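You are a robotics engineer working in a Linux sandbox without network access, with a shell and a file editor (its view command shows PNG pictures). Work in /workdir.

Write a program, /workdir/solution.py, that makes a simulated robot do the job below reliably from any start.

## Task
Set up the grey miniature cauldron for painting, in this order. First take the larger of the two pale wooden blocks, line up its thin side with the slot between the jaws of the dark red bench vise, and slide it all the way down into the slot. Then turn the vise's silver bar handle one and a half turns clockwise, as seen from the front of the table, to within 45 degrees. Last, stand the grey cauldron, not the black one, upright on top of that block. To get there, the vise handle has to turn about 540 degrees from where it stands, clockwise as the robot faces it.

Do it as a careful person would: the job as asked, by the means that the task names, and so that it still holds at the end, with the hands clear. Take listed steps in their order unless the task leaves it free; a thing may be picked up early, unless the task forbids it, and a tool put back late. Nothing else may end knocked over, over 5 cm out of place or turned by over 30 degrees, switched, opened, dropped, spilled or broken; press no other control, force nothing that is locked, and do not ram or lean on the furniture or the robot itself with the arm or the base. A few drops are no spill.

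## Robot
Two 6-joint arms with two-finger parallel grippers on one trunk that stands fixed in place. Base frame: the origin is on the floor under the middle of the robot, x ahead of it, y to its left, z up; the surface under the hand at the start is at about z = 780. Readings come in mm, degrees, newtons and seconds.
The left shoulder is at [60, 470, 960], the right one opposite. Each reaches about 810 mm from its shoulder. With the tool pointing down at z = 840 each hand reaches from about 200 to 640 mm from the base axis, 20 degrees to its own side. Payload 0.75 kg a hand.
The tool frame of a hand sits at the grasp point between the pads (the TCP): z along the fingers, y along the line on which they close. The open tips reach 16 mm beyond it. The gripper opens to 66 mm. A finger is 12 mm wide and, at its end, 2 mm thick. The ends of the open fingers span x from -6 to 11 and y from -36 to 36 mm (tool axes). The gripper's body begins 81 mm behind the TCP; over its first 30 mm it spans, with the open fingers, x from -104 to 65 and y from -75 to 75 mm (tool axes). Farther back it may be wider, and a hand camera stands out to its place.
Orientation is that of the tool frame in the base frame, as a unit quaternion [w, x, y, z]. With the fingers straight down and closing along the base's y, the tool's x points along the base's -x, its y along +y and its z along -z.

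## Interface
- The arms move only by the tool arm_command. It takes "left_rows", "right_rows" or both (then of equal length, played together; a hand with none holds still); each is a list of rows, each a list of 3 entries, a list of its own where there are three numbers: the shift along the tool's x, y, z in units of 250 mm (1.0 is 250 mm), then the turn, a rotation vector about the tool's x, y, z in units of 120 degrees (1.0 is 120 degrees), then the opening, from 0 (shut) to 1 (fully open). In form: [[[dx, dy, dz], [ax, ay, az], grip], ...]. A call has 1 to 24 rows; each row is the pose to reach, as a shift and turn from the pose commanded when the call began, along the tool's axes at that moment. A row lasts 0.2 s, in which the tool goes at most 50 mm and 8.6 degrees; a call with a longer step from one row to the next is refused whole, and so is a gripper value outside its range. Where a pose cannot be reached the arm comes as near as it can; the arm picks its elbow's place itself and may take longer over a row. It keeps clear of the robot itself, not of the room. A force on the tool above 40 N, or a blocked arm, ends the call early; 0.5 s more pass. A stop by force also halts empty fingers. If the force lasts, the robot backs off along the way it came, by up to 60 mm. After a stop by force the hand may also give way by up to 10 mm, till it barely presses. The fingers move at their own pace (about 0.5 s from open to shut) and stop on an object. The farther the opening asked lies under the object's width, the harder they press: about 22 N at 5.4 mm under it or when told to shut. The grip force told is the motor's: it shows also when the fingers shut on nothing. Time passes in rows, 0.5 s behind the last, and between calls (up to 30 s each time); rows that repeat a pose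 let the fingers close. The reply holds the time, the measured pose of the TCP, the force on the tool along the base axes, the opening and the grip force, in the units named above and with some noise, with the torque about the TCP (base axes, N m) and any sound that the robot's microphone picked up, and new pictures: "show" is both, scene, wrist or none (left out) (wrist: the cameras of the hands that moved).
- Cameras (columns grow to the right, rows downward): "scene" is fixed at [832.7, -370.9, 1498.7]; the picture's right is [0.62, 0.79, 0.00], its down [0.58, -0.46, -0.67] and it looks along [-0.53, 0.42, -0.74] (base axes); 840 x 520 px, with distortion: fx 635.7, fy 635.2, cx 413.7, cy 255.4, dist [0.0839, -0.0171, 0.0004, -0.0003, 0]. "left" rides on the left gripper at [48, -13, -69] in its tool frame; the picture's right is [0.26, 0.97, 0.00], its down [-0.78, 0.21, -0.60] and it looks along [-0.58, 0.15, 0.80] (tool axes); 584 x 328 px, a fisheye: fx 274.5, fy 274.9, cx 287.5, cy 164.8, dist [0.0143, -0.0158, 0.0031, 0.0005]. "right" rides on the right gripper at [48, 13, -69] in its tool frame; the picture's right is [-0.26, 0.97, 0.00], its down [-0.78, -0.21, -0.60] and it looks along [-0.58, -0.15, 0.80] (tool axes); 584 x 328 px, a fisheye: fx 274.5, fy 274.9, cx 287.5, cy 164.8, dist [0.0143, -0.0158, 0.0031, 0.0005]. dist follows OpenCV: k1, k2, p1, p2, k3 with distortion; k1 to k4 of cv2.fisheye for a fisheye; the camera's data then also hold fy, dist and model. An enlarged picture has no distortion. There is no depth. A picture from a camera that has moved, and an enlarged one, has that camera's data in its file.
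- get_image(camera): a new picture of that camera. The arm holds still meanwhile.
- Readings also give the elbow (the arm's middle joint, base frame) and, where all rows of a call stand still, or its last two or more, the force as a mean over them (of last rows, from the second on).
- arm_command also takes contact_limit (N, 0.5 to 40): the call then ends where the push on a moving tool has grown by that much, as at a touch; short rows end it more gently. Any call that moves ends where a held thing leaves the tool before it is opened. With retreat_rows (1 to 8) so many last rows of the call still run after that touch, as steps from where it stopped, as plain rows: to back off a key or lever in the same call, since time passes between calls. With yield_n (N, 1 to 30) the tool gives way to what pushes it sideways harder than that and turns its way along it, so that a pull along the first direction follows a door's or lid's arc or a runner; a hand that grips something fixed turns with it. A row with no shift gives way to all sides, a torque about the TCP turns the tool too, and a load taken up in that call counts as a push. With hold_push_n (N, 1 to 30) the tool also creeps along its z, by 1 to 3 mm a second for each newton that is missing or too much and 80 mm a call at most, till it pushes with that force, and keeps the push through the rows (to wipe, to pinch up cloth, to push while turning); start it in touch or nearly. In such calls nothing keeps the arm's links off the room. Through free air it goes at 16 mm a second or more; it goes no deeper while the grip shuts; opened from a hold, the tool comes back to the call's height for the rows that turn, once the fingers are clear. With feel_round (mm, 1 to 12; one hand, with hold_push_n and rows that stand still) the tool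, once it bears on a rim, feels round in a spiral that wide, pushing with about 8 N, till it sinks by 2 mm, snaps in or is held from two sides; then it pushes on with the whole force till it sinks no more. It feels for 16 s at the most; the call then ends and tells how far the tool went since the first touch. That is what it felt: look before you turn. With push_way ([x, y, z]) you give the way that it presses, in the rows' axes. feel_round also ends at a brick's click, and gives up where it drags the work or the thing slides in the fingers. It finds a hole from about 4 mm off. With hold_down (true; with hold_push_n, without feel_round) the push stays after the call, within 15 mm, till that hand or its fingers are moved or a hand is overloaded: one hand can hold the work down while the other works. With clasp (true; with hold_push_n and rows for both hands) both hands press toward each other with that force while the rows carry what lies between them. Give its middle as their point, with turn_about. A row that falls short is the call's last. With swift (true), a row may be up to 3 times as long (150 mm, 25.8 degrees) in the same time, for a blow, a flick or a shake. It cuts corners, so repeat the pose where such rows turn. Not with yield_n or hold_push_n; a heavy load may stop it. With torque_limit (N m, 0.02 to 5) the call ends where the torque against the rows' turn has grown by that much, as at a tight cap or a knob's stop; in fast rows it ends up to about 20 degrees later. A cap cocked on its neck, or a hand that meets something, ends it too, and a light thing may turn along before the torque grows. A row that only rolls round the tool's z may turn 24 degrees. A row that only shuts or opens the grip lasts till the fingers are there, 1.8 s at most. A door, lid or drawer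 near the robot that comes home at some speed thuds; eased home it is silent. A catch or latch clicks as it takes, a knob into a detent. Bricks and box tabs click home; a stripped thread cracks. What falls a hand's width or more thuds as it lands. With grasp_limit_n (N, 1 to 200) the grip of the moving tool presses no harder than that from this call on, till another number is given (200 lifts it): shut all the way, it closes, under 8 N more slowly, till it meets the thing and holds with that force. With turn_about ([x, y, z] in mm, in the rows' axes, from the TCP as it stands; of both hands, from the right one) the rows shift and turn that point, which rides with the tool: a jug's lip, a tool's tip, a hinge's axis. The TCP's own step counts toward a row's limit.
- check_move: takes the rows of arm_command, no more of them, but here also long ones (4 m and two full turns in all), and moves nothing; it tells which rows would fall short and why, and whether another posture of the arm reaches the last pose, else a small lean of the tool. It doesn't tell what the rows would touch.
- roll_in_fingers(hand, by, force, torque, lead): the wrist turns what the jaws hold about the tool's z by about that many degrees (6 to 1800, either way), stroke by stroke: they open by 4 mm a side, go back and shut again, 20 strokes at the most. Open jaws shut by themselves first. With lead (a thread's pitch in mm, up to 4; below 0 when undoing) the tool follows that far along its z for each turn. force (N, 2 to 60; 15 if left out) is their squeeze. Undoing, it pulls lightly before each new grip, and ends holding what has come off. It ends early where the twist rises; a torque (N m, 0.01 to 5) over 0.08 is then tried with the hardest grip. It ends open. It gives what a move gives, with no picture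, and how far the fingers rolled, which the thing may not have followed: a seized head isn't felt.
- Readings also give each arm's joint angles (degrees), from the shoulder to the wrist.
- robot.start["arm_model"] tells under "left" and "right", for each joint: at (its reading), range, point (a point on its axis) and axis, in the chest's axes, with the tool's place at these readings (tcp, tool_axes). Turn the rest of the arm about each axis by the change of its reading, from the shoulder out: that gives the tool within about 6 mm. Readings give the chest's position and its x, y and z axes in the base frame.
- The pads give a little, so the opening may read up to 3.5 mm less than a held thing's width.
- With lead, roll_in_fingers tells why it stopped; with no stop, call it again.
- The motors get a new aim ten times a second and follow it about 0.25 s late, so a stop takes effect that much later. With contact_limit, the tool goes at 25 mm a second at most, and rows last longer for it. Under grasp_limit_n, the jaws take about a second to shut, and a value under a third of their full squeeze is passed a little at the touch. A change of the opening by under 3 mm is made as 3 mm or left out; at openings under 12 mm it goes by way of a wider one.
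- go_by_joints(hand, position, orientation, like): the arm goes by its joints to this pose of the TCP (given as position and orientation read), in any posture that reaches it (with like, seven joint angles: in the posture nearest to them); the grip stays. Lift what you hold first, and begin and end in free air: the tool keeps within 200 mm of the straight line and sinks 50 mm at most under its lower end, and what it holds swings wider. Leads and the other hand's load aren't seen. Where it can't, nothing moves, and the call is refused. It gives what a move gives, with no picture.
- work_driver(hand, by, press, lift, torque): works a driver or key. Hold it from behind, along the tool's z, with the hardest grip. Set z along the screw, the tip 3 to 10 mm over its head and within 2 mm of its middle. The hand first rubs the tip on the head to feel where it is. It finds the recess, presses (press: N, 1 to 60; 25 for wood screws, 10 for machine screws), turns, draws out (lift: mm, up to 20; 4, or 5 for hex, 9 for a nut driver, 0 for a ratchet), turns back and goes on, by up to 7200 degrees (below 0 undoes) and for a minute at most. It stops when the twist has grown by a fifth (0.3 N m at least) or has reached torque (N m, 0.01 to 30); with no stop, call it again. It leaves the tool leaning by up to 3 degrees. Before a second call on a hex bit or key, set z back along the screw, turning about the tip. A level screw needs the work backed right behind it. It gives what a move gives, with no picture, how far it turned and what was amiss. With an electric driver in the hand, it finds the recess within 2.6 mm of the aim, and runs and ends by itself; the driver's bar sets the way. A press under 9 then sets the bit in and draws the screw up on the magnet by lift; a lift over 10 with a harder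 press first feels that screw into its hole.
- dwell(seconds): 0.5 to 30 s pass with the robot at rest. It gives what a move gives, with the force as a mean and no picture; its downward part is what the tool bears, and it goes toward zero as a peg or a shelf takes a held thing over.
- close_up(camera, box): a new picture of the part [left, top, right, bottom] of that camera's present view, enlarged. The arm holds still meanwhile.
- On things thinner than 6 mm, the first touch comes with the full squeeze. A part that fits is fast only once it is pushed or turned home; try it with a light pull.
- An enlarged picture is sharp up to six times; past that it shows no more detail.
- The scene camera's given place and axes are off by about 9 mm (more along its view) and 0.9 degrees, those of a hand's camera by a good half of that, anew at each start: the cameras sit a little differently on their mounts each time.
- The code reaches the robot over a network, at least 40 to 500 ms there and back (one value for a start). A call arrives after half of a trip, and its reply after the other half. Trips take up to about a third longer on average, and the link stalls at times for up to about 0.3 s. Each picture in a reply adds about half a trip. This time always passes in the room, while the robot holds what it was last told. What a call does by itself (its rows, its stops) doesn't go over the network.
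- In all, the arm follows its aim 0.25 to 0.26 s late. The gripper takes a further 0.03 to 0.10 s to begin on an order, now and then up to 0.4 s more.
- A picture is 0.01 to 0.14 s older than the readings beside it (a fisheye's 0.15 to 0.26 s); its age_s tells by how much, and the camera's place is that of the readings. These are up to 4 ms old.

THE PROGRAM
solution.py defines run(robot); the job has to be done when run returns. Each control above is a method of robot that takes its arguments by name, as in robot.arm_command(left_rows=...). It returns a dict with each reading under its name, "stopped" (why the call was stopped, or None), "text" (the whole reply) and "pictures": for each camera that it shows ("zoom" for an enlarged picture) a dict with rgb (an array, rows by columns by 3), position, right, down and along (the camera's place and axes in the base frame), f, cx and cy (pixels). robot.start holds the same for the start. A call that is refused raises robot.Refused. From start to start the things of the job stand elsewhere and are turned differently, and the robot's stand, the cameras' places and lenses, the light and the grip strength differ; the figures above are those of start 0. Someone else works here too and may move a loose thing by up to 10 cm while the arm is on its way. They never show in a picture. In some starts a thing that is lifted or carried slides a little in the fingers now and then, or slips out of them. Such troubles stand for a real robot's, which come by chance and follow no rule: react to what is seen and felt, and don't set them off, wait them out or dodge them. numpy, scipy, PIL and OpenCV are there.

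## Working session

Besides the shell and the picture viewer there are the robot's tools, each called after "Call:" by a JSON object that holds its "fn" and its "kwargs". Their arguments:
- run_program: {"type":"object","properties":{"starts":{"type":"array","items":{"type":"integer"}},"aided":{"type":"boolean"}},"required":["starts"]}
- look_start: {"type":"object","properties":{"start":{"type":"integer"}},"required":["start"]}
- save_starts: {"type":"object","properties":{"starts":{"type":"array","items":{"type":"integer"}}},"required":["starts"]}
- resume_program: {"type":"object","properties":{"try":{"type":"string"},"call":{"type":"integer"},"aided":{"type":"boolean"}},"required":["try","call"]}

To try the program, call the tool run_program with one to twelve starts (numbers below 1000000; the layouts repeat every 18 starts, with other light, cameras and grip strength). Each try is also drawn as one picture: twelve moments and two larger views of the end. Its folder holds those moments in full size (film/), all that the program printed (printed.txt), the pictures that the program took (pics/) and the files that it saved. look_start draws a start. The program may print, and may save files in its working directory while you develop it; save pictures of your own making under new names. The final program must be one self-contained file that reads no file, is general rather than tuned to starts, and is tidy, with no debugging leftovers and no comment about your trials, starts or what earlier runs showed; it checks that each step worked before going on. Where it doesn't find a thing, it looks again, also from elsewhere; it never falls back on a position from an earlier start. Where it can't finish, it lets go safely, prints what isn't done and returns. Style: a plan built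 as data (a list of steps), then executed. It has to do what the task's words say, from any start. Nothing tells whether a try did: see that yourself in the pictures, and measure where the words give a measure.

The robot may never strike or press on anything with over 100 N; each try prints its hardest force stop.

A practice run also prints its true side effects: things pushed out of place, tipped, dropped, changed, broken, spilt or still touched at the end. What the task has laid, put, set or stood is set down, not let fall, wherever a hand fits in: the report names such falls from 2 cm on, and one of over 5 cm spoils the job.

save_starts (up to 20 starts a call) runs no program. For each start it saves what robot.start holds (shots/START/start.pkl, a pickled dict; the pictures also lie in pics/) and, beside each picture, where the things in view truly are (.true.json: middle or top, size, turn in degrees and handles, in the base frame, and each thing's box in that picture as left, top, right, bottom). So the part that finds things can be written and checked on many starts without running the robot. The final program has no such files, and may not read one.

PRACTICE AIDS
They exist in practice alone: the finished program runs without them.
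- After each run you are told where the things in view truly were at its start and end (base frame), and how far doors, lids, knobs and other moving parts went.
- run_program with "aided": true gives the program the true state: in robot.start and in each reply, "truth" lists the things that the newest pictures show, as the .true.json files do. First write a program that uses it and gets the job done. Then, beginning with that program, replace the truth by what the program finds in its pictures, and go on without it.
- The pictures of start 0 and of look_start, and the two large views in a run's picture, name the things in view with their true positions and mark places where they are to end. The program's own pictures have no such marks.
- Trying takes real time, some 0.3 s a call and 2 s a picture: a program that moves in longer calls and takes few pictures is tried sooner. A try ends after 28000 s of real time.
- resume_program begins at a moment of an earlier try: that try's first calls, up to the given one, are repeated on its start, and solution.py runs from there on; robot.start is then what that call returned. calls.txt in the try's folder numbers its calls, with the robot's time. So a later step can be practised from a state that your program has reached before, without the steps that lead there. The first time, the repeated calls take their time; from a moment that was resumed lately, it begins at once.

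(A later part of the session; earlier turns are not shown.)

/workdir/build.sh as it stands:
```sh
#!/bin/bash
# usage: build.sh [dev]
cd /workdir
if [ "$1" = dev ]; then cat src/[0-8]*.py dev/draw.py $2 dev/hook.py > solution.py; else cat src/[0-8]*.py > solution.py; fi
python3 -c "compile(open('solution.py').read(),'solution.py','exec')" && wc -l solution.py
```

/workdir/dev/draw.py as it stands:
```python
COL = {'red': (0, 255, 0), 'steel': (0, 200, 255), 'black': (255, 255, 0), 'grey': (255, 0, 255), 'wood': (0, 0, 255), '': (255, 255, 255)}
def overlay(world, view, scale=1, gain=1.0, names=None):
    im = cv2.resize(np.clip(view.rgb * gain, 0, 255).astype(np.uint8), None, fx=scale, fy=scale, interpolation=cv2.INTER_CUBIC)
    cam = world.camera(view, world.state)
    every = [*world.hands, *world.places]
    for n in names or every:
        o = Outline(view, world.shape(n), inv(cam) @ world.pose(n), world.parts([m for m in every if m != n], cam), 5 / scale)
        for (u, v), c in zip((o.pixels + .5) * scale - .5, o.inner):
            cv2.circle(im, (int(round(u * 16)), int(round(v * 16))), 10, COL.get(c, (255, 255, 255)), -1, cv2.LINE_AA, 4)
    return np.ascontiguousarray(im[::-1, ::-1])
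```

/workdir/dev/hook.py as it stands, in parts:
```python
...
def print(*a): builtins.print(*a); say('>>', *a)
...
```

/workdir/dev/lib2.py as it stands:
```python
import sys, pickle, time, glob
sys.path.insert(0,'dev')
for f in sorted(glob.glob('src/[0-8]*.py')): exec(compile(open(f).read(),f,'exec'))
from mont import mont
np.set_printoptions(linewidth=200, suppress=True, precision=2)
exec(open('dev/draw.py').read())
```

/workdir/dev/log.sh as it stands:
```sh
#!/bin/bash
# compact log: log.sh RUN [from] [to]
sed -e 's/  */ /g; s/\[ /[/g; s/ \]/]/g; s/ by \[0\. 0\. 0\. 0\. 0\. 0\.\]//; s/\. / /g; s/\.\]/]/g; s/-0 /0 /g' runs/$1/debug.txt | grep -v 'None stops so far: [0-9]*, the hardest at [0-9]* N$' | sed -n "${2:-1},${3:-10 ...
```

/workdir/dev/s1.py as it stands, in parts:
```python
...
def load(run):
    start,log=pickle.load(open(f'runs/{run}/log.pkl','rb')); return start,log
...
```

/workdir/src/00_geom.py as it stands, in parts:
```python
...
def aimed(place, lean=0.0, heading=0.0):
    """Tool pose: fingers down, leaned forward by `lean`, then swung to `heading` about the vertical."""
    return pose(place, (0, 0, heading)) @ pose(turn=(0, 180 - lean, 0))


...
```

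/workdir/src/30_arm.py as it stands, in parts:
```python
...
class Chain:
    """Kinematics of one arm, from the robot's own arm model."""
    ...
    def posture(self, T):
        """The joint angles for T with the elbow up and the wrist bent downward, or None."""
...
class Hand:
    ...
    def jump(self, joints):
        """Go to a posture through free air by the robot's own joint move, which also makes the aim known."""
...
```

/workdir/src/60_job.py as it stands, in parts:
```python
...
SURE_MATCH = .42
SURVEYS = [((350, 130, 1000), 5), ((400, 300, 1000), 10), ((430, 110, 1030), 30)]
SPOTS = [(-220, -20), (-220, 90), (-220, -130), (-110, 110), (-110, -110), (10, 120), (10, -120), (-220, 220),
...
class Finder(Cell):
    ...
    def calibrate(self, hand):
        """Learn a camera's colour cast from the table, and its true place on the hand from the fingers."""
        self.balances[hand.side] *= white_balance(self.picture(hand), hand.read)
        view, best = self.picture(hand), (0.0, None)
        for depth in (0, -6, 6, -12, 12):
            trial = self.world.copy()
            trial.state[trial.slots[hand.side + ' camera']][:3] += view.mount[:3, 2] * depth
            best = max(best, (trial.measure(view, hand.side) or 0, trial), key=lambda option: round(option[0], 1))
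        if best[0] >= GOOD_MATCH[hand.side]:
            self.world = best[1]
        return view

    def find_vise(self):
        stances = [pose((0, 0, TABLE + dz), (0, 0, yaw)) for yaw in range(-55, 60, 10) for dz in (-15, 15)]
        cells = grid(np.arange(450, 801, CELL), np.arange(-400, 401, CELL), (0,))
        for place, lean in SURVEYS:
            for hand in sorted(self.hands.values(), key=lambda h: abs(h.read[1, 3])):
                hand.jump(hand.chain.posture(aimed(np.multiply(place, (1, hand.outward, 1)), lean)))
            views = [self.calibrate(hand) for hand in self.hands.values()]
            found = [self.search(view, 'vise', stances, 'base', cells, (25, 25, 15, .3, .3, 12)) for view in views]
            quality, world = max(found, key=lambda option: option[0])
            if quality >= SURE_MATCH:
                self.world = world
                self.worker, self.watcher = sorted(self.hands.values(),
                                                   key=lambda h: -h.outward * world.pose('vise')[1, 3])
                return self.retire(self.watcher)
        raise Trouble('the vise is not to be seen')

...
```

```bash
cd /workdir; python3 - <<'E'
import re
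p='src/60_job.py'; s=open(p).read()
s=s.replace("SURVEYS = [((350, 130, 1000), 5), ((400, 300, 1000), 10), ((430, 110, 1030), 30)]","SURVEYS = [{'left': y, 'right': y - 260} for y in (130, 230, 30, 330, -70)]")
s=s.replace("""        for place, lean in SURVEYS:
            for hand in sorted(self.hands.values(), key=lambda h: abs(h.read[1, 3])):
                hand.jump(hand.chain.posture(aimed(np.multiply(place, (1, hand.outward, 1)), lean)))
""","""        for survey in SURVEYS:
            for hand in sorted(self.hands.values(), key=lambda h: h.outward * (h.read[1, 3] - survey[h.side])):
                hand.jump(hand.chain.posture(aimed((350, survey[hand.side], 1000), 5)))
""")
s=s.replace("for depth in (0, -6, 6, -12, 12):","for depth in (0, -9, 9):")
open(p,'w').write(s)
E
./build.sh dev; cat dev/s1.py; python3 - <<'E'
import sys,pickle
sys.path.insert(0,'/workdir')
src=''.join(open(f).read() for f in sorted(__import__('glob').glob('/workdir/src/[0-8]*.py')))
exec(src)
st,_=pickle.load(open('/workdir/runs/014_start1/log.pkl','rb'))
for s in SURVEYS:
    print([ (k,Chain(st,k).posture(aimed((350,y,1000),5)).round()) for k,y in s.items()])
E
```

```text
1359 solution.py
exec(open('dev/lib2.py').read())
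class Fake:
    Refused=Exception
    def __init__(s,start): s.start=start
def load(run):
    start,log=pickle.load(open(f'runs/{run}/log.pkl','rb')); return start,log
def replay(run,upto):
    start,log=load(run); job=Job(Fake(start)); views=[]; bal={}
    for k,kw,r in log:
        if k in('get_image','close_up'):
            h=job.hands[kw['camera']]
            p=r['pictures']['zoom' if k=='close_up' else h.side]
            if h.side not in bal: bal[h.side]=white_balance(View(p,h.side,h.read),h.read)
            views.append(View(p,h.side,h.read,bal[h.side]))
            if len(views)==upto: break
        else: job.hands[kw.get('hand') or ('left' if 'left_rows' in kw else 'right')].note(r)
    job.world.drift()
    return job,views
RUNS=['010_start%d'%i for i in range(1,13)]
VY={r:(120 if int(r.split('start')[1])%18 in (1,2,5,6,8,10,13,15,17) else -80) for r in RUNS+['009_start0','008_start0']}
if __name__=='__main__':
    ims=[]
    for r in RUNS:
        job,v=replay(r,2); ims.append(v[0 if VY[r]>0 else 1].rgb.astype(np.uint8)[::-1,::-1])
    mont(ims,3,'pics/a.png',RUNS,584)
[('left', array([51., 15., 81., -4., 80., 52.])), ('right', array([51., 16., 81., -4., 80., 52.]))]
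[('left', array([ 41.,   2., 100.,  -3.,  75.,  42.])), ('right', array([58., 34., 51., -4., 92., 58.]))]
[('left', array([58., 34., 51., -4., 92., 58.])), ('right', array([41.,  2., 99., -3., 75., 42.]))]Traceback (most recent call last):
  File "<stdin>", line 7, in <module>
AttributeError: 'NoneType' object has no attribute 'round'
```

```bash
cd /workdir; python3 - <<'E'
p='src/60_job.py'; s=open(p).read()
s=s.replace("SURVEYS = [{'left': y, 'right': y - 260} for y in (130, 230, 30, 330, -70)]","SURVEYS = [dict(left=130, right=-130), dict(left=230, right=-30), dict(left=30, right=-230), dict(left=330, right=-330)]")
open(p,'w').write(s)
E
./build.sh dev
```

```text
1359 solution.py
```

Call:
{"fn": "run_program", "kwargs": {"starts": [4,18,19,20,21,22,23,24,26,27], "aided": true}}

```text
start 4: the program ran to its end; ended at 225 s after 118 calls; force stops 0; side effects: none; picture: runs/015_start4/film.png
truly, at the start (base frame, mm): wooden block middle [410.0, -50.0, 800.0], turned -90.0 degrees; vise jaws top [631.0, -80.0, 810.0], turned -90.0 degrees; vise handle middle [531.0, -80.0, 824.0], turned to 0.0 degrees (shut -1440.0, open 3720.0); miniature cauldron middle [410.0, -170.0, 804.0], turned -90.0 degrees; grey cauldron bail middle [428.0, -170.0, 813.0], turned to -115.0 degrees (shut -115.0, open 115.0); blank card tag middle [525.0, -265.0, 780.0], turned -87.0 degrees; craft stick middle [555.0, -182.0, 781.0], turned 1.0 degrees; craft stick middle [555.0, -150.0, 781.0], turned -2.0 degrees; craft stick middle [559.0, -198.0, 781.0], turned 2.0 degrees; craft stick middle [559.0, -166.0, 781.0], turned -1.0 degrees; wooden disc middle [538.0, 180.0, 785.0], turned -90.0 degrees; vise jaw middle [605.0, -80.0, 824.0], slid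 to 0.0 (shut 31.0, open -12.0); rubber stamp middle [600.0, -250.0, 818.0], turned -85.0 degrees; short dowel middle [600.0, 112.0, 784.0], turned 2.0 degrees; short dowel middle [606.0, 92.0, 784.0], turned -1.0 degrees; short dowel middle [612.0, 72.0, 784.0], turned -4.0 degrees
truly, at the end (base frame, mm): wooden block middle [632.0, -79.0, 830.0], turned -90.0 degrees; vise jaws top [631.0, -80.0, 810.0], turned -90.0 degrees; vise handle middle [536.0, -80.0, 824.0], turned to 547.2 degrees (shut -1440.0, open 3720.0); miniature cauldron middle [635.0, -78.0, 874.0], turned -149.0 degrees; blank card tag middle [525.0, -265.0, 780.0], turned -87.0 degrees; wooden disc middle [538.0, 180.0, 785.0], turned -90.0 degrees; rubber stamp middle [600.0, -250.0, 818.0], turned -85.0 degrees; craft stick middle [559.0, -198.0, 781.0], turned 2.0 degrees; craft stick middle [555.0, -182.0, 781.0], turned 1.0 degrees; ink pad middle [595.0, -410.0, 788.0], turned -90.0 degrees; craft stick middle [559.0, -166.0, 781.0], turned -1.0 degrees; craft stick middle [555.0, -150.0, 781.0], turned -2.0 degrees; grey cauldron bail middle [645.0, -93.0, 883.0], turned to -115.0 degrees (shut -115.0, open 115.0); vise jaw middle [610.0, -80.0, 824.0], slid to 4.6 (shut 31.0, open -12.0); short dowel middle [600.0, 112.0, 784.0], turned 2.0 degrees; craft stick middle [684.0, 287.0, 783.0], turned -43.0 degrees
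truly, parts that move: vise handle turns from -1440 (shut) to 3720 (open) degrees: 0 at the start, 0 to 547.2 on the way, 547.2 at the end; grey cauldron bail turns from -115 (shut) to 115 (open) degrees: -115 at the start, -115 to -115 on the way, -115 at the end; vise jaw slides from 31 (shut) to -12 (open) mm: 0 at the start, 0 to 4.6 on the way, 4.6 at the end; turntable plate turns from 0 (shut) to 360 (open) degrees: -0 at the start, -0 to -0 on the way, -0 at the end; sanding disc turns from 0 (shut) to 360 (open) degrees: 0 at the start, 0 to 0 on the way, 0 at the end
Done. The handle has turned 547 degrees.
END 224.5 calls 118 cpu 57.3

start 18: the program ran to its end; ended at 244 s after 145 calls; force stops 0; side effects: none; picture: runs/015_start18/film.png
truly, at the start (base frame, mm): wooden block middle [410.0, -50.0, 800.0], turned -90.0 degrees; vise jaws top [631.0, -80.0, 810.0], turned -90.0 degrees; vise handle middle [531.0, -80.0, 824.0], turned to 0.0 degrees (shut -1440.0, open 3720.0); miniature cauldron middle [410.0, -170.0, 804.0], turned -90.0 degrees; grey cauldron bail middle [428.0, -170.0, 813.0], turned to -115.0 degrees (shut -115.0, open 115.0); wooden disc middle [538.0, 180.0, 785.0], turned -90.0 degrees; short dowel middle [600.0, 112.0, 784.0], turned 2.0 degrees; short dowel middle [606.0, 92.0, 784.0], turned -1.0 degrees; vise jaw middle [605.0, -80.0, 824.0], slid to 0.0 (shut 31.0, open -12.0); short dowel middle [612.0, 72.0, 784.0], turned -4.0 degrees; blank card tag middle [525.0, -265.0, 780.0], turned -87.0 degrees; craft stick middle [555.0, -150.0, 781.0], turned -2.0 degrees; craft stick middle [559.0, -166.0, 781.0], turned -1.0 degrees; craft stick middle [555.0, -182.0, 781.0], turned 1.0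 degrees; craft stick middle [559.0, -198.0, 781.0], turned 2.0 degrees; rubber stamp middle [600.0, -250.0, 818.0], turned -85.0 degrees
truly, at the end (base frame, mm): wooden block middle [632.0, -80.0, 830.0], turned -90.0 degrees; vise jaws top [631.0, -80.0, 810.0], turned -90.0 degrees; vise handle middle [536.0, -80.0, 824.0], turned to 542.9 degrees (shut -1440.0, open 3720.0); miniature cauldron middle [636.0, -80.0, 874.0], turned -150.0 degrees; blank card tag middle [525.0, -265.0, 780.0], turned -87.0 degrees; wooden disc middle [538.0, 180.0, 785.0], turned -90.0 degrees; rubber stamp middle [600.0, -250.0, 818.0], turned -85.0 degrees; craft stick middle [559.0, -198.0, 781.0], turned 2.0 degrees; ink pad middle [595.0, -410.0, 788.0], turned -90.0 degrees; craft stick middle [555.0, -182.0, 781.0], turned 1.0 degrees; craft stick middle [559.0, -166.0, 781.0], turned -1.0 degrees; craft stick middle [555.0, -150.0, 781.0], turned -2.0 degrees; short dowel middle [600.0, 112.0, 784.0], turned 2.0 degrees; grey cauldron bail middle [645.0, -96.0, 883.0], turned to -115.0 degrees (shut -115.0, open 115.0); short dowel middle [606.0, 92.0, 784.0], turned -1.0 degrees; wooden cube middle [615.0, 515.0, 795.0], turned -105.0 degrees
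truly, parts that move: vise handle turns from -1440 (shut) to 3720 (open) degrees: 0 at the start, 0 to 542.9 on the way, 542.9 at the end; grey cauldron bail turns from -115 (shut) to 115 (open) degrees: -115 at the start, -115 to -115 on the way, -115 at the end; vise jaw slides from 31 (shut) to -12 (open) mm: 0 at the start, 0 to 4.5 on the way, 4.5 at the end; turntable plate turns from 0 (shut) to 360 (open) degrees: -0 at the start, -0 to -0 on the way, -0 at the end; sanding disc turns from 0 (shut) to 360 (open) degrees: 0 at the start, 0 to 0 on the way, 0 at the end
Setback in "find the vise and its handle": the check after it has failed.
Done. The handle has turned 543 degrees.
END 243.9 calls 145 cpu 61.0

start 19: the program ran to its end; ended at 249 s after 120 calls; force stops 0; side effects: none; picture: runs/015_start19/film.png
truly, at the start (base frame, mm): wooden block middle [410.0, 150.0, 800.0], turned -90.0 degrees; vise jaws top [631.0, 120.0, 810.0], turned -90.0 degrees; vise handle middle [531.0, 120.0, 824.0], turned to 0.0 degrees (shut -1440.0, open 3720.0); miniature cauldron middle [410.0, 30.0, 804.0], turned -90.0 degrees; grey cauldron bail middle [428.0, 30.0, 813.0], turned to -115.0 degrees (shut -115.0, open 115.0); blank card tag middle [525.0, -65.0, 780.0], turned -87.0 degrees; craft stick middle [559.0, 2.0, 781.0], turned 2.0 degrees; craft stick middle [555.0, 18.0, 781.0], turned 1.0 degrees; rubber stamp middle [600.0, -50.0, 818.0], turned -85.0 degrees; craft stick middle [559.0, 34.0, 781.0], turned -1.0 degrees; craft stick middle [555.0, 50.0, 781.0], turned -2.0 degrees; ink pad middle [595.0, -210.0, 788.0], turned -90.0 degrees; wooden disc middle [538.0, 380.0, 785.0], turned -90.0 degrees; vise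 jaw middle [605.0, 120.0, 824.0], slid to 0.0 (shut 31.0, open -12.0); short dowel middle [600.0, 312.0, 784.0], turned 2.0 degrees; short dowel middle [606.0, 292.0, 784.0], turned -1.0 degrees
truly, at the end (base frame, mm): wooden block middle [632.0, 118.0, 830.0], turned -90.0 degrees; vise jaws top [631.0, 120.0, 810.0], turned -90.0 degrees; vise handle middle [536.0, 120.0, 824.0], turned to 540.4 degrees (shut -1440.0, open 3720.0); miniature cauldron middle [637.0, 119.0, 874.0], turned -28.0 degrees; wooden disc middle [538.0, 380.0, 785.0], turned -90.0 degrees; right outlet switch middle [590.0, -335.0, 824.0], turned to 12.0 degrees (shut -12.0, open 12.0); ink pad middle [595.0, -210.0, 788.0], turned -90.0 degrees; short dowel middle [600.0, 312.0, 784.0], turned 2.0 degrees; short dowel middle [606.0, 292.0, 784.0], turned -1.0 degrees; short dowel middle [612.0, 272.0, 784.0], turned -4.0 degrees; grey cauldron bail middle [646.0, 134.0, 883.0], turned to -115.0 degrees (shut -115.0, open 115.0); vise jaw middle [610.0, 120.0, 824.0], slid to 4.5 (shut 31.0, open -12.0); blank card tag middle [525.0, -65.0, 780.0], turned -87.0 degrees; craft stick middle [555.0, 50.0, 781.0], turned -2.0 degrees; craft stick middle [559.0, 34.0, 781.0], turned -1.0 degrees; rubber stamp middle [600.0, -50.0, 818.0], turned -85.0 degrees
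truly, parts that move: vise handle turns from -1440 (shut) to 3720 (open) degrees: 0 at the start, 0 to 540.4 on the way, 540.4 at the end; grey cauldron bail turns from -115 (shut) to 115 (open) degrees: -115 at the start, -115 to -115 on the way, -115 at the end; vise jaw slides from 31 (shut) to -12 (open) mm: 0 at the start, 0 to 4.5 on the way, 4.5 at the end; right outlet switch turns from -12 (shut) to 12 (open) degrees: 12 at the start, 12 to 12 on the way, 12 at the end; sanding disc turns from 0 (shut) to 360 (open) degrees: 0 at the start, 0 to 0 on the way, 0 at the end; turntable plate turns from 0 (shut) to 360 (open) degrees: -0 at the start, -0 to -0 on the way, -0 at the end; sander switch turns from -12 (shut) to 12 (open) degrees: -12 at the start, -12 to -12 on the way, -12 at the end
Done. The handle has turned 540 degrees.
END 248.4 calls 120 cpu 59.4

start 20: the program ran to its end; ended at 713 s after 279 calls; force stops 0; side effects: cauldron grey tipped; picture: runs/015_start20/film.png
truly, at the start (base frame, mm): wooden block middle [410.0, 150.0, 800.0], turned -90.0 degrees; vise jaws top [631.0, 120.0, 810.0], turned -90.0 degrees; vise handle middle [531.0, 120.0, 824.0], turned to 0.0 degrees (shut -1440.0, open 3720.0); miniature cauldron middle [410.0, 30.0, 804.0], turned -90.0 degrees; grey cauldron bail middle [428.0, 30.0, 813.0], turned to -115.0 degrees (shut -115.0, open 115.0); blank card tag middle [525.0, -65.0, 780.0], turned -87.0 degrees; wooden disc middle [538.0, 380.0, 785.0], turned -90.0 degrees; craft stick middle [555.0, 18.0, 781.0], turned 1.0 degrees; craft stick middle [559.0, 2.0, 781.0], turned 2.0 degrees; craft stick middle [559.0, 34.0, 781.0], turned -1.0 degrees; craft stick middle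 [555.0, 50.0, 781.0], turned -2.0 degrees; rubber stamp middle [600.0, -50.0, 818.0], turned -85.0 degrees; short dowel middle [600.0, 312.0, 784.0], turned 2.0 degrees; short dowel middle [606.0, 292.0, 784.0], turned -1.0 degrees; short dowel middle [612.0, 272.0, 784.0], turned -4.0 degrees; vise jaw middle [605.0, 120.0, 824.0], slid to 0.0 (shut 31.0, open -12.0)
truly, at the end (base frame, mm): wooden block middle [632.0, 121.0, 830.0], turned -89.0 degrees; vise jaws top [631.0, 120.0, 810.0], turned -90.0 degrees; vise handle middle [536.0, 120.0, 824.0], turned to 530.4 degrees (shut -1440.0, open 3720.0); miniature cauldron middle [383.0, 105.0, 805.0], turned -80.0 degrees; grey cauldron bail middle [402.0, 109.0, 806.0], turned to -115.0 degrees (shut -115.0, open 115.0); right outlet switch middle [590.0, -335.0, 824.0], turned to 12.0 degrees (shut -12.0, open 12.0); wooden disc middle [538.0, 380.0, 785.0], turned -90.0 degrees; ink pad middle [595.0, -210.0, 788.0], turned -90.0 degrees; short dowel middle [600.0, 312.0, 784.0], turned 2.0 degrees; short dowel middle [606.0, 292.0, 784.0], turned -1.0 degrees; short dowel middle [612.0, 272.0, 784.0], turned -4.0 degrees; blank card tag middle [525.0, -65.0, 780.0], turned -87.0 degrees; vise jaw middle [609.0, 120.0, 824.0], slid to 4.4 (shut 31.0, open -12.0); craft stick middle [555.0, 50.0, 781.0], turned -2.0 degrees; rubber stamp middle [600.0, -50.0, 818.0], turned -85.0 degrees; craft stick middle [559.0, 34.0, 781.0], turned -1.0 degrees
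truly, parts that move: vise handle turns from -1440 (shut) to 3720 (open) degrees: 0 at the start, 0 to 538.5 on the way, 530.4 at the end; grey cauldron bail turns from -115 (shut) to 115 (open) degrees: -115 at the start, -115 to -115 on the way, -115 at the end; vise jaw slides from 31 (shut) to -12 (open) mm: 0 at the start, 0 to 4.5 on the way, 4.4 at the end; sanding disc turns from 0 (shut) to 360 (open) degrees: 0 at the start, 0 to 0 on the way, 0 at the end; turntable plate turns from 0 (shut) to 360 (open) degrees: -0 at the start, -0 to -0 on the way, -0 at the end; right outlet switch turns from -12 (shut) to 12 (open) degrees: 12 at the start, 12 to 12 on the way, 12 at the end; sander switch turns from -12 (shut) to 12 (open) degrees: -12 at the start, -12 to -12 on the way, -12 at the end
Setback in "stand the grey cauldron on the block": the cauldron is no longer where it was.
Setback in "stand the grey cauldron on the block": the cauldron is not to be seen.
Setback in "stand the grey cauldron on the block": the cauldron is not to be seen.
Setback in "stand the grey cauldron on the block": the cauldron is not to be seen.
Setback in "stand the grey cauldron on the block": the cauldron is not to be seen.
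Setback in "stand the grey cauldron on the block": the cauldron is not to be seen.
Setback in "stand the grey cauldron on the block": the cauldron is not to be seen.
Setback in "stand the grey cauldron on the block": the cauldron is not to be seen.
Not done: stand the grey cauldron on the block; take the hands clear.
END 712.6 calls 279 cpu 213.3

start 21: the program ran to its end; ended at 223 s after 120 calls; force stops 0; side effects: none; picture: runs/015_start21/film.png
truly, at the start (base frame, mm): wooden block middle [410.0, -50.0, 800.0], turned -90.0 degrees; vise jaws top [631.0, -80.0, 810.0], turned -90.0 degrees; vise handle middle [531.0, -80.0, 824.0], turned to 0.0 degrees (shut -1440.0, open 3720.0); miniature cauldron middle [410.0, -170.0, 804.0], turned -90.0 degrees; grey cauldron bail middle [428.0, -170.0, 813.0], turned to -115.0 degrees (shut -115.0, open 115.0); blank card tag middle [525.0, -265.0, 780.0], turned -87.0 degrees; ink pad middle [595.0, -410.0, 788.0], turned -90.0 degrees; rubber stamp middle [600.0, -250.0, 818.0], turned -85.0 degrees; wooden disc middle [538.0, 180.0, 785.0], turned -90.0 degrees; craft stick middle [559.0, -198.0, 781.0], turned 2.0 degrees; right outlet switch middle [590.0, -535.0, 824.0], turned to 12.0 degrees (shut -12.0, open 12.0); craft stick middle [555.0, -182.0, 781.0], turned 1.0 degrees; short dowel middle [600.0, 112.0, 784.0], turned 2.0 degrees; short dowel middle [606.0, 92.0, 784.0], turned -1.0 degrees; craft stick middle [559.0, -166.0, 781.0], turned -1.0 degrees; short dowel middle [612.0, 72.0, 784.0], turned -4.0 degrees
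truly, at the end (base frame, mm): wooden block middle [633.0, -79.0, 830.0], turned -91.0 degrees; vise handle middle [536.0, -80.0, 824.0], turned to 541.7 degrees (shut -1440.0, open 3720.0); miniature cauldron middle [637.0, -79.0, 874.0], turned -150.0 degrees; blank card tag middle [525.0, -265.0, 780.0], turned -87.0 degrees; wooden disc middle [538.0, 180.0, 785.0], turned -90.0 degrees; rubber stamp middle [600.0, -250.0, 818.0], turned -85.0 degrees; craft stick middle [559.0, -198.0, 781.0], turned 2.0 degrees; craft stick middle [555.0, -182.0, 781.0], turned 1.0 degrees; ink pad middle [595.0, -410.0, 788.0], turned -90.0 degrees; craft stick middle [559.0, -166.0, 781.0], turned -1.0 degrees; craft stick middle [555.0, -150.0, 781.0], turned -2.0 degrees; right outlet switch middle [590.0, -535.0, 824.0], turned to 12.0 degrees (shut -12.0, open 12.0); short dowel middle [600.0, 112.0, 784.0], turned 2.0 degrees; grey cauldron bail middle [646.0, -94.0, 883.0], turned to -115.0 degrees (shut -115.0, open 115.0); vise jaw middle [609.0, -80.0, 824.0], slid to 4.5 (shut 31.0, open -12.0); craft stick middle [684.0, 287.0, 783.0], turned -43.0 degrees
truly, parts that move: vise handle turns from -1440 (shut) to 3720 (open) degrees: 0 at the start, 0 to 541.7 on the way, 541.7 at the end; grey cauldron bail turns from -115 (shut) to 115 (open) degrees: -115 at the start, -115 to -115 on the way, -115 at the end; right outlet switch turns from -12 (shut) to 12 (open) degrees: 12 at the start, 12 to 12 on the way, 12 at the end; vise jaw slides from 31 (shut) to -12 (open) mm: 0 at the start, 0 to 4.5 on the way, 4.5 at the end; turntable plate turns from 0 (shut) to 360 (open) degrees: -0 at the start, -0 to -0 on the way, -0 at the end; sanding disc turns from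 0 (shut) to 360 (open) degrees: 0 at the start, 0 to 0 on the way, 0 at the end
Done. The handle has turned 542 degrees.
END 223.3 calls 120 cpu 58.9

start 22: the program ran to its end; ended at 254 s after 136 calls; force stops 0; side effects: none; picture: runs/015_start22/film.png
truly, at the start (base frame, mm): wooden block middle [410.0, -50.0, 800.0], turned -90.0 degrees; vise jaws top [631.0, -80.0, 810.0], turned -90.0 degrees; vise handle middle [531.0, -80.0, 824.0], turned to 0.0 degrees (shut -1440.0, open 3720.0); miniature cauldron middle [410.0, -170.0, 804.0], turned -90.0 degrees; grey cauldron bail middle [428.0, -170.0, 813.0], turned to -115.0 degrees (shut -115.0, open 115.0); blank card tag middle [525.0, -265.0, 780.0], turned -87.0 degrees; rubber stamp middle [600.0, -250.0, 818.0], turned -85.0 degrees; craft stick middle [559.0, -198.0, 781.0], turned 2.0 degrees; craft stick middle [555.0, -182.0, 781.0], turned 1.0 degrees; craft stick middle [559.0, -166.0, 781.0], turned -1.0 degrees; craft stick middle [555.0, -150.0, 781.0], turned -2.0 degrees; ink pad middle [595.0, -410.0, 788.0], turned -90.0 degrees; vise jaw middle [605.0, -80.0, 824.0], slid to 0.0 (shut 31.0, open -12.0); sanding disc middle [736.0, -280.0, 860.0], turned to 0.0 degrees (shut 0.0, open 360.0); wooden disc middle [538.0, 180.0, 785.0], turned -90.0 degrees; short dowel middle [600.0, 112.0, 784.0], turned 2.0 degrees
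truly, at the end (base frame, mm): wooden block middle [632.0, -81.0, 830.0], turned -90.0 degrees; vise jaws top [631.0, -80.0, 810.0], turned -90.0 degrees; vise handle middle [536.0, -80.0, 824.0], turned to 548.1 degrees (shut -1440.0, open 3720.0); miniature cauldron middle [637.0, -81.0, 874.0], turned -147.0 degrees; blank card tag middle [525.0, -265.0, 780.0], turned -87.0 degrees; wooden disc middle [538.0, 180.0, 785.0], turned -90.0 degrees; rubber stamp middle [600.0, -250.0, 818.0], turned -85.0 degrees; craft stick middle [559.0, -198.0, 781.0], turned 2.0 degrees; craft stick middle [555.0, -182.0, 781.0], turned 1.0 degrees; ink pad middle [595.0, -410.0, 788.0], turned -90.0 degrees; craft stick middle [559.0, -166.0, 781.0], turned -1.0 degrees; craft stick middle [555.0, -150.0, 781.0], turned -2.0 degrees; grey cauldron bail middle [646.0, -95.0, 883.0], turned to -115.0 degrees (shut -115.0, open 115.0); vise jaw middle [610.0, -80.0, 824.0], slid to 4.6 (shut 31.0, open -12.0); short dowel middle [600.0, 112.0, 784.0], turned 2.0 degrees; wooden cube middle [615.0, 515.0, 795.0], turned -105.0 degrees
truly, parts that move: vise handle turns from -1440 (shut) to 3720 (open) degrees: 0 at the start, 0 to 548.1 on the way, 548.1 at the end; grey cauldron bail turns from -115 (shut) to 115 (open) degrees: -115 at the start, -115 to -115 on the way, -115 at the end; vise jaw slides from 31 (shut) to -12 (open) mm: 0 at the start, 0 to 4.6 on the way, 4.6 at the end; sanding disc turns from 0 (shut) to 360 (open) degrees: 0 at the start, 0 to 0 on the way, 0 at the end; turntable plate turns from 0 (shut) to 360 (open) degrees: -0 at the start, -0 to -0 on the way, -0 at the end; right outlet switch turns from -12 (shut) to 12 (open) degrees: 12 at the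 start, 12 to 12 on the way, 12 at the end
Setback in "find the vise and its handle": the check after it has failed.
Done. The handle has turned 548 degrees.
END 254.1 calls 136 cpu 61.5

start 23: the program ran to its end; ended at 236 s after 122 calls; force stops 0; side effects: none; picture: runs/015_start23/film.png
truly, at the start (base frame, mm): wooden block middle [410.0, 150.0, 800.0], turned -90.0 degrees; vise jaws top [631.0, 120.0, 810.0], turned -90.0 degrees; vise handle middle [531.0, 120.0, 824.0], turned to 0.0 degrees (shut -1440.0, open 3720.0); miniature cauldron middle [410.0, 30.0, 804.0], turned -90.0 degrees; grey cauldron bail middle [428.0, 30.0, 813.0], turned to -115.0 degrees (shut -115.0, open 115.0); blank card tag middle [525.0, -65.0, 780.0], turned -87.0 degrees; craft stick middle [559.0, 2.0, 781.0], turned 2.0 degrees; craft stick middle [555.0, 18.0, 781.0], turned 1.0 degrees; craft stick middle [559.0, 34.0, 781.0], turned -1.0 degrees; rubber stamp middle [600.0, -50.0, 818.0], turned -85.0 degrees; craft stick middle [555.0, 50.0, 781.0], turned -2.0 degrees; ink pad middle [595.0, -210.0, 788.0], turned -90.0 degrees; vise jaw middle [605.0, 120.0, 824.0], slid to 0.0 (shut 31.0, open -12.0); wooden disc middle [538.0, 380.0, 785.0], turned -90.0 degrees; short dowel middle [600.0, 312.0, 784.0], turned 2.0 degrees; short dowel middle [606.0, 292.0, 784.0], turned -1.0 degrees
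truly, at the end (base frame, mm): wooden block middle [632.0, 119.0, 830.0], turned -89.0 degrees; vise jaws top [631.0, 120.0, 810.0], turned -90.0 degrees; vise handle middle [536.0, 120.0, 824.0], turned to 527.4 degrees (shut -1440.0, open 3720.0); miniature cauldron middle [638.0, 118.0, 874.0], turned -28.0 degrees; wooden disc middle [538.0, 380.0, 785.0], turned -90.0 degrees; right outlet switch middle [590.0, -335.0, 824.0], turned to 12.0 degrees (shut -12.0, open 12.0); ink pad middle [595.0, -210.0, 788.0], turned -90.0 degrees; short dowel middle [600.0, 312.0, 784.0], turned 2.0 degrees; short dowel middle [606.0, 292.0, 784.0], turned -1.0 degrees; short dowel middle [612.0, 272.0, 784.0], turned -4.0 degrees; grey cauldron bail middle [646.0, 134.0, 883.0], turned to -115.0 degrees (shut -115.0, open 115.0); vise jaw middle [609.0, 120.0, 824.0], slid to 4.4 (shut 31.0, open -12.0); blank card tag middle [525.0, -65.0, 780.0], turned -87.0 degrees; craft stick middle [555.0, 50.0, 781.0], turned -2.0 degrees; rubber stamp middle [600.0, -50.0, 818.0], turned -85.0 degrees; craft stick middle [559.0, 34.0, 781.0], turned -1.0 degrees
truly, parts that move: vise handle turns from -1440 (shut) to 3720 (open) degrees: 0 at the start, 0 to 537.4 on the way, 527.4 at the end; grey cauldron bail turns from -115 (shut) to 115 (open) degrees: -115 at the start, -115 to -115 on the way, -115 at the end; vise jaw slides from 31 (shut) to -12 (open) mm: 0 at the start, 0 to 4.5 on the way, 4.4 at the end; right outlet switch turns from -12 (shut) to 12 (open) degrees: 12 at the start, 12 to 12 on the way, 12 at the end; sanding disc turns from 0 (shut) to 360 (open) degrees: 0 at the start, 0 to 0 on the way, 0 at the end; turntable plate turns from 0 (shut) to 360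 (open) degrees: -0 at the start, -0 to -0 on the way, -0 at the end; sander switch turns from -12 (shut) to 12 (open) degrees: -12 at the start, -12 to -12 on the way, -12 at the end
Done. The handle has turned 527 degrees.
END 236.0 calls 122 cpu 53.6

start 24: the program ran to its end; ended at 231 s after 119 calls; force stops 0; side effects: none; picture: runs/015_start24/film.png
truly, at the start (base frame, mm): wooden block middle [410.0, 150.0, 800.0], turned -90.0 degrees; vise jaws top [631.0, 120.0, 810.0], turned -90.0 degrees; vise handle middle [531.0, 120.0, 824.0], turned to 0.0 degrees (shut -1440.0, open 3720.0); miniature cauldron middle [410.0, 30.0, 804.0], turned -90.0 degrees; wooden disc middle [538.0, 380.0, 785.0], turned -90.0 degrees; grey cauldron bail middle [428.0, 30.0, 813.0], turned to -115.0 degrees (shut -115.0, open 115.0); short dowel middle [600.0, 312.0, 784.0], turned 2.0 degrees; short dowel middle [606.0, 292.0, 784.0], turned -1.0 degrees; short dowel middle [612.0, 272.0, 784.0], turned -4.0 degrees; blank card tag middle [525.0, -65.0, 780.0], turned -87.0 degrees; vise jaw middle [605.0, 120.0, 824.0], slid to 0.0 (shut 31.0, open -12.0); craft stick middle [559.0, 2.0, 781.0], turned 2.0 degrees; rubber stamp middle [600.0, -50.0, 818.0], turned -85.0 degrees; craft stick middle [555.0, 18.0, 781.0], turned 1.0 degrees; craft stick middle [559.0, 34.0, 781.0], turned -1.0 degrees; craft stick middle [555.0, 50.0, 781.0], turned -2.0 degrees
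truly, at the end (base frame, mm): wooden block middle [633.0, 119.0, 830.0], turned -89.0 degrees; vise jaws top [631.0, 120.0, 810.0], turned -90.0 degrees; vise handle middle [536.0, 120.0, 824.0], turned to 532.9 degrees (shut -1440.0, open 3720.0); miniature cauldron middle [638.0, 118.0, 874.0], turned -28.0 degrees; right outlet switch middle [590.0, -335.0, 824.0], turned to 12.0 degrees (shut -12.0, open 12.0); wooden disc middle [538.0, 380.0, 785.0], turned -90.0 degrees; ink pad middle [595.0, -210.0, 788.0], turned -90.0 degrees; short dowel middle [600.0, 312.0, 784.0], turned 2.0 degrees; short dowel middle [606.0, 292.0, 784.0], turned -1.0 degrees; short dowel middle [612.0, 272.0, 784.0], turned -4.0 degrees; grey cauldron bail middle [647.0, 133.0, 883.0], turned to -115.0 degrees (shut -115.0, open 115.0); blank card tag middle [525.0, -65.0, 780.0], turned -87.0 degrees; vise jaw middle [609.0, 120.0, 824.0], slid to 4.4 (shut 31.0, open -12.0); craft stick middle [555.0, 50.0, 781.0], turned -2.0 degrees; rubber stamp middle [600.0, -50.0, 818.0], turned -85.0 degrees; craft stick middle [559.0, 34.0, 781.0], turned -1.0 degrees
truly, parts that move: vise handle turns from -1440 (shut) to 3720 (open) degrees: 0 at the start, 0 to 538 on the way, 532.9 at the end; grey cauldron bail turns from -115 (shut) to 115 (open) degrees: -115 at the start, -115 to -115 on the way, -115 at the end; vise jaw slides from 31 (shut) to -12 (open) mm: 0 at the start, 0 to 4.5 on the way, 4.4 at the end; right outlet switch turns from -12 (shut) to 12 (open) degrees: 12 at the start, 12 to 12 on the way, 12 at the end; sanding disc turns from 0 (shut) to 360 (open) degrees: 0 at the start, 0 to 0 on the way, 0 at the end; turntable plate turns from 0 (shut) to 360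 (open) degrees: -0 at the start, -0 to -0 on the way, -0 at the end; sander switch turns from -12 (shut) to 12 (open) degrees: -12 at the start, -12 to -12 on the way, -12 at the end
Done. The handle has turned 533 degrees.
END 230.6 calls 119 cpu 55.5

start 26: the program ran to its end; ended at 214 s after 122 calls; force stops 0; side effects: none; picture: runs/015_start26/film.png
truly, at the start (base frame, mm): wooden block middle [410.0, 150.0, 800.0], turned -90.0 degrees; vise jaws top [631.0, 120.0, 810.0], turned -90.0 degrees; vise handle middle [531.0, 120.0, 824.0], turned to 0.0 degrees (shut -1440.0, open 3720.0); miniature cauldron middle [410.0, 30.0, 804.0], turned -90.0 degrees; grey cauldron bail middle [428.0, 30.0, 813.0], turned to -115.0 degrees (shut -115.0, open 115.0); blank card tag middle [525.0, -65.0, 780.0], turned -87.0 degrees; craft stick middle [559.0, 2.0, 781.0], turned 2.0 degrees; craft stick middle [555.0, 18.0, 781.0], turned 1.0 degrees; craft stick middle [559.0, 34.0, 781.0], turned -1.0 degrees; rubber stamp middle [600.0, -50.0, 818.0], turned -85.0 degrees; craft stick middle [555.0, 50.0, 781.0], turned -2.0 degrees; ink pad middle [595.0, -210.0, 788.0], turned -90.0 degrees; wooden disc middle [538.0, 380.0, 785.0], turned -90.0 degrees; vise jaw middle [605.0, 120.0, 824.0], slid to 0.0 (shut 31.0, open -12.0); short dowel middle [600.0, 312.0, 784.0], turned 2.0 degrees; short dowel middle [606.0, 292.0, 784.0], turned -1.0 degrees
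truly, at the end (base frame, mm): wooden block middle [632.0, 119.0, 830.0], turned -90.0 degrees; vise jaws top [631.0, 120.0, 810.0], turned -90.0 degrees; vise handle middle [536.0, 120.0, 824.0], turned to 528.4 degrees (shut -1440.0, open 3720.0); miniature cauldron middle [636.0, 118.0, 874.0], turned -31.0 degrees; wooden disc middle [538.0, 380.0, 785.0], turned -90.0 degrees; right outlet switch middle [590.0, -335.0, 824.0], turned to 12.0 degrees (shut -12.0, open 12.0); ink pad middle [595.0, -210.0, 788.0], turned -90.0 degrees; short dowel middle [600.0, 312.0, 784.0], turned 2.0 degrees; short dowel middle [606.0, 292.0, 784.0], turned -1.0 degrees; short dowel middle [612.0, 272.0, 784.0], turned -4.0 degrees; grey cauldron bail middle [646.0, 133.0, 883.0], turned to -115.0 degrees (shut -115.0, open 115.0); vise jaw middle [609.0, 120.0, 824.0], slid to 4.4 (shut 31.0, open -12.0); blank card tag middle [525.0, -65.0, 780.0], turned -87.0 degrees; craft stick middle [555.0, 50.0, 781.0], turned -2.0 degrees; rubber stamp middle [600.0, -50.0, 818.0], turned -85.0 degrees; craft stick middle [559.0, 34.0, 781.0], turned -1.0 degrees
truly, parts that move: vise handle turns from -1440 (shut) to 3720 (open) degrees: 0 at the start, 0 to 533.6 on the way, 528.4 at the end; grey cauldron bail turns from -115 (shut) to 115 (open) degrees: -115 at the start, -115 to -115 on the way, -115 at the end; vise jaw slides from 31 (shut) to -12 (open) mm: 0 at the start, 0 to 4.4 on the way, 4.4 at the end; right outlet switch turns from -12 (shut) to 12 (open) degrees: 12 at the start, 12 to 12 on the way, 12 at the end; sanding disc turns from 0 (shut) to 360 (open) degrees: 0 at the start, 0 to 0 on the way, 0 at the end; turntable plate turns from 0 (shut) to 360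 (open) degrees: -0 at the start, -0 to -0 on the way, -0 at the end; sander switch turns from -12 (shut) to 12 (open) degrees: -12 at the start, -12 to -12 on the way, -12 at the end
Done. The handle has turned 528 degrees.
END 213.5 calls 122 cpu 57.9

start 27: the program ran to its end; ended at 252 s after 154 calls; force stops 0; side effects: none; picture: runs/015_start27/film.png
truly, at the start (base frame, mm): wooden block middle [410.0, -50.0, 800.0], turned -90.0 degrees; vise jaws top [631.0, -80.0, 810.0], turned -90.0 degrees; vise handle middle [531.0, -80.0, 824.0], turned to 0.0 degrees (shut -1440.0, open 3720.0); miniature cauldron middle [410.0, -170.0, 804.0], turned -90.0 degrees; wooden disc middle [538.0, 180.0, 785.0], turned -90.0 degrees; short dowel middle [600.0, 112.0, 784.0], turned 2.0 degrees; grey cauldron bail middle [428.0, -170.0, 813.0], turned to -115.0 degrees (shut -115.0, open 115.0); short dowel middle [606.0, 92.0, 784.0], turned -1.0 degrees; short dowel middle [612.0, 72.0, 784.0], turned -4.0 degrees; vise jaw middle [605.0, -80.0, 824.0], slid to 0.0 (shut 31.0, open -12.0); craft stick middle [555.0, -150.0, 781.0], turned -2.0 degrees; craft stick middle [559.0, -166.0, 781.0], turned -1.0 degrees; craft stick middle [555.0, -182.0, 781.0], turned 1.0 degrees; blank card tag middle [525.0, -265.0, 780.0], turned -87.0 degrees; craft stick middle [559.0, -198.0, 781.0], turned 2.0 degrees; bamboo skewer middle [725.0, 136.0, 784.0], turned 1.0 degrees
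truly, at the end (base frame, mm): wooden block middle [632.0, -78.0, 830.0], turned -90.0 degrees; vise jaws top [631.0, -80.0, 810.0], turned -90.0 degrees; vise handle middle [536.0, -80.0, 824.0], turned to 548.4 degrees (shut -1440.0, open 3720.0); miniature cauldron middle [636.0, -78.0, 874.0], turned -149.0 degrees; blank card tag middle [525.0, -265.0, 780.0], turned -87.0 degrees; wooden disc middle [538.0, 180.0, 785.0], turned -90.0 degrees; rubber stamp middle [600.0, -250.0, 818.0], turned -85.0 degrees; craft stick middle [559.0, -198.0, 781.0], turned 2.0 degrees; ink pad middle [595.0, -410.0, 788.0], turned -90.0 degrees; craft stick middle [555.0, -182.0, 781.0], turned 1.0 degrees; craft stick middle [559.0, -166.0, 781.0], turned -1.0 degrees; craft stick middle [555.0, -150.0, 781.0], turned -2.0 degrees; short dowel middle [600.0, 112.0, 784.0], turned 2.0 degrees; grey cauldron bail middle [645.0, -93.0, 883.0], turned to -115.0 degrees (shut -115.0, open 115.0); vise jaw middle [610.0, -80.0, 824.0], slid to 4.6 (shut 31.0, open -12.0); wooden cube middle [615.0, 515.0, 795.0], turned -105.0 degrees
truly, parts that move: vise handle turns from -1440 (shut) to 3720 (open) degrees: 0 at the start, 0 to 548.4 on the way, 548.4 at the end; grey cauldron bail turns from -115 (shut) to 115 (open) degrees: -115 at the start, -115 to -115 on the way, -115 at the end; vise jaw slides from 31 (shut) to -12 (open) mm: 0 at the start, 0 to 4.6 on the way, 4.6 at the end; turntable plate turns from 0 (shut) to 360 (open) degrees: -0 at the start, -0 to -0 on the way, -0 at the end; sanding disc turns from 0 (shut) to 360 (open) degrees: 0 at the start, 0 to 0 on the way, 0 at the end
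Done. The handle has turned 549 degrees.
END 251.8 calls 154 cpu 69.1
```

```bash
cd /workdir; dev/log.sh 015_start20 | grep -n -E '==|##|!!|>>' | cut -c1-170 | sed -n 25,60p
```

```text
133:== stroke call 56
137:== end stroke 125.0 
138:== read_bar 125.0 call 59
144:== end read_bar True 210
145:== stroke call 61
150:== end stroke 25.599327155928762 
151:== read_bar 25.599327155928762 call 65
157:== end read_bar True 239
158:== stroke call 67
164:== end stroke 125.0 
165:== read_bar 125.0 call 72
171:== end read_bar True 349
172:== stroke call 74
176:== end stroke 65.79132041259618 
177:== read_bar 65.79132041259618 call 77
183:== end read_bar True 426
184:== stroke call 79
189:== end stroke 114.38941733689626 
190:== read_bar 114.38941733689626 call 83
196:== end read_bar True 530
197:== find cauldron call 85
203:== inspect cauldron call 87
211:== is_grey call 90
212:== end is_grey True 
213:== end inspect True 
214:== end find True 
215:== take cauldron call 90
216: ## TRUE cauldron moved [410 30 804] -> [380 110 804] yaw -14.0 tilt 0 call 91
221:>> Setback in "stand the grey cauldron on the block": the cauldron is no longer where it was.
222:== let_go call 92
225:== end let_go None 
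226: ## TRUE cauldron moved [380 110 804] -> [383 105 805] yaw 10.0 tilt 40 call 95
241:== find cauldron call 102
271:== end find False 
272:>> Setback in "stand the grey cauldron on the block": the cauldron is not to be seen.
273:== let_go call 121
```

```bash
cd /workdir; for s in 18 22; do echo S$s; dev/log.sh 015_start$s | cut -c1-150 | head -40 | grep -v -E '^ (left|right) '; done; grep -H '## TRUE' runs/015*/debug.txt | cut -c1-170
```

```text
S18
 pic 1 left call 5 t 5.0
 pic 2 left call 6 t 5.0
 pic 3 right call 7 t 5.0
 pic 4 right call 8 t 5.0
 vise 0.57 by [-11.2 -0.5 10.2 -1.7 -0.2 0.8] at [628.8 -59.8 774.5] 4.8 trial
 vise 0.59 by [18.9 -1 -18.4 -2 0.4 0.9] at [627.5 -56.5 785.1] 5.3 trial
 vise 0.56 by [-46.6 -2.4 9.9 -1.8 0.1 0.8] at [632.6 -60.9 775.4] 4.6 trial
 move l 8 to [350 310 1010] off [0.6 -0.6 9.2] q [30 -8 108 -2 75 31] F [12.5, -8.6, 4.8] gap 65.9 
 move r 8 to [458.9 -77.5 860.7] off [0 2.4 0.5] q [56 34 89 -53 41 86] F [-3.2, -4.8, 3.5] gap 65.9 
 pic 5 right call 11 t 23.4
 vise 0.34 at [627.5 -56.5 785.1] 5.3
>> Setback in "find the vise and its handle": the check after it has failed.
== let_go call 11
 grip r 66.0 -> 65.9 0.0 F [-3.2, -4.2, 3.9]
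 move r 5 to [429.3 -77.5 894.7] off [2 0.4 5.5] q [58 27 93 -52 44 86] F [9.7, 13.7, -5.4] gap 65.9 
== end let_go None 
 move r 2 to [458.9 -77.5 860.6] off [-0.3 -1.8 -1.3] q [55 34 90 -54 41 86] F [-9.5, -10.9, 4.3] gap 65.9 
 pic 6 right call 15 t 28.7
 vise 0.35 by [7.9 -16.2 3.2 -2.9 -0.1 -2] at [634.7 -68.6 785.9] 1.6
 spin handle [0 0 0] None
 handle 0.55 by [1.1 0.1 -0.3 -0.4 -0.1 0] at [-122.9 0 44] [-0.4 0 0] true 0.0
== find block call 15
 move r 7 to [335.7 -79.6 959.2] off [1.8 -1.3 6.6] q [58 22 78 -10 77 56] F [0.1, -3.3, -7.8] gap 65.9 
 pic 7 right call 17 t 32.4
 vise 0.61 by [0.6 0.9 0.6 0 -0.1 0.1] at [635.4 -69.8 784.6] 1.4
 block 0.55 by [2 -0.1 -0.9 -0.1 -0.1 -0.2] at [-221.1 30 19.8] [0 0 -0.2] true [-221 30 20] yaw 0.0 tilt 0 trial
 block 0.39 by [0.2 -0.3 -0.4 0 0 -0] at [-218 29.7 12.5] [0 90 -0] true [-221 30 20] yaw 0.0 tilt 0 trial
== inspect block call 17
 move r 3 to [358.3 -36.2 920.6] off [-1.7 -0.4 -4.1] q [59 35 66 -9 76 56] F [-10.4, -18.3, -3.0] gap 65.9 
 pic 8 right call 19 t 38.3
 vise 0.51 by [0.4 0.8 0.7 0.1 -0.1 -0] at [635.4 -70.2 784] 1.2
 pic 9 right call 20 t 38.3
 block 0.52 by [2.2 -0.1 -1.5 -0.1 -0.1 0.2] at [-219.8 30.2 19.4] [0 0 0] true [-221 30 20] yaw 0.0 tilt 0
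== end inspect True 
S22
 pic 1 left call 5 t 5.2
 pic 2 left call 6 t 5.2
 pic 3 right call 7 t 5.2
 pic 4 right call 8 t 5.2
 vise 0.43 by [-10.5 5.6 8.9 -0.7 -0.5 4.8] at [634.3 -65.1 801] -1.3 trial
 move l 8 to [350 310 1010] off [1.8 -1.4 10.3] q [30 -8 107 -2 75 31] F [12.9, -8.1, 2.7] gap 66.0 
 move r 8 to [464.9 -61.2 883.8] off [0.4 -1.3 -1.9] q [57 36 81 -49 49 85] F [-7.8, -14.1, 3.1] gap 66.0 
 pic 5 right call 11 t 22.8
 vise 0.34 at [634.3 -65.1 801] -1.3
>> Setback in "find the vise and its handle": the check after it has failed.
== let_go call 11
 grip r 66.0 -> 66.0 0.1 F [-8.5, -12.7, 2.3]
 move r 5 to [435.4 -61.3 915.9] off [1.4 2.3 6.8] q [60 30 83 -47 53 85] F [10.2, 15.5, -3.8] gap 66.0 
== end let_go None 
 move r 2 to [464.9 -61.2 883.8] off [-1.4 0.4 0.1] q [57 36 81 -50 50 86] F [-10.0, -13.0, 2.8] gap 66.0 
 pic 6 right call 15 t 28.5
 vise 0.38 by [-11.8 12.6 -13.9 1.6 0 1.9] at [623.9 -64.4 796.2] -0.3
 spin handle [171 0 0] None
 handle 0.16 at [-123 0 44] [171 0 0] true 0.0
 pic 7 left call 20 t 35.5
 pic 8 left call 21 t 35.5
 pic 9 right call 22 t 35.5
 pic 10 right call 23 t 35.5
 vise 0.54 by [-7.3 6.2 5.6 0.2 -0.5 7.3] at [621.4 -69.6 797.1] 1.8 trial
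 move l 8 to [350 310 1010] off [-0.6 0.5 1] q [30 -7 108 -3 75 31] F [12.2, -8.3, 4.1] gap 66.0 
 move r 7 to [449.6 -65.9 872.1] off [1 2.7 2.6] q [57 33 88 -52 42 88] F [-4.5, -7.4, 4.2] gap 66.0 
 pic 11 right call 26 t 50.4
 vise 0.46 by [-0.6 3.1 -4 -0.3 -0.7 0] at [618.1 -69.5 791] 1.1
 spin handle [0 0 0] None
 handle 0.58 by [0.3 -0.2 -0.9 -0.2 -0.3 0.1] at [-123.2 0 44] [-0.2 0 0] true 0.0
== find block call 26
 move r 7 to [328.8 -63.2 961.6] off [0.2 -1.4 3.3] q [61 21 80 -13 72 64] F [0.2, -0.4, -9.0] gap 66.0 
 pic 12 right call 28 t 53.9
runs/015_start20/debug.txt:   ## TRUE cauldron moved [410.  30. 804.] -> [380. 110. 804.] yaw -14.0 tilt 0 call 91
runs/015_start20/debug.txt:   ## TRUE cauldron moved [380. 110. 804.] -> [383. 105. 805.] yaw 10.0 tilt 40 call 95
runs/015_start27/debug.txt:   ## TRUE cauldron moved [ 410. -170.  804.] -> [359. -96. 804.] yaw -18.0 tilt 0 call 54
```

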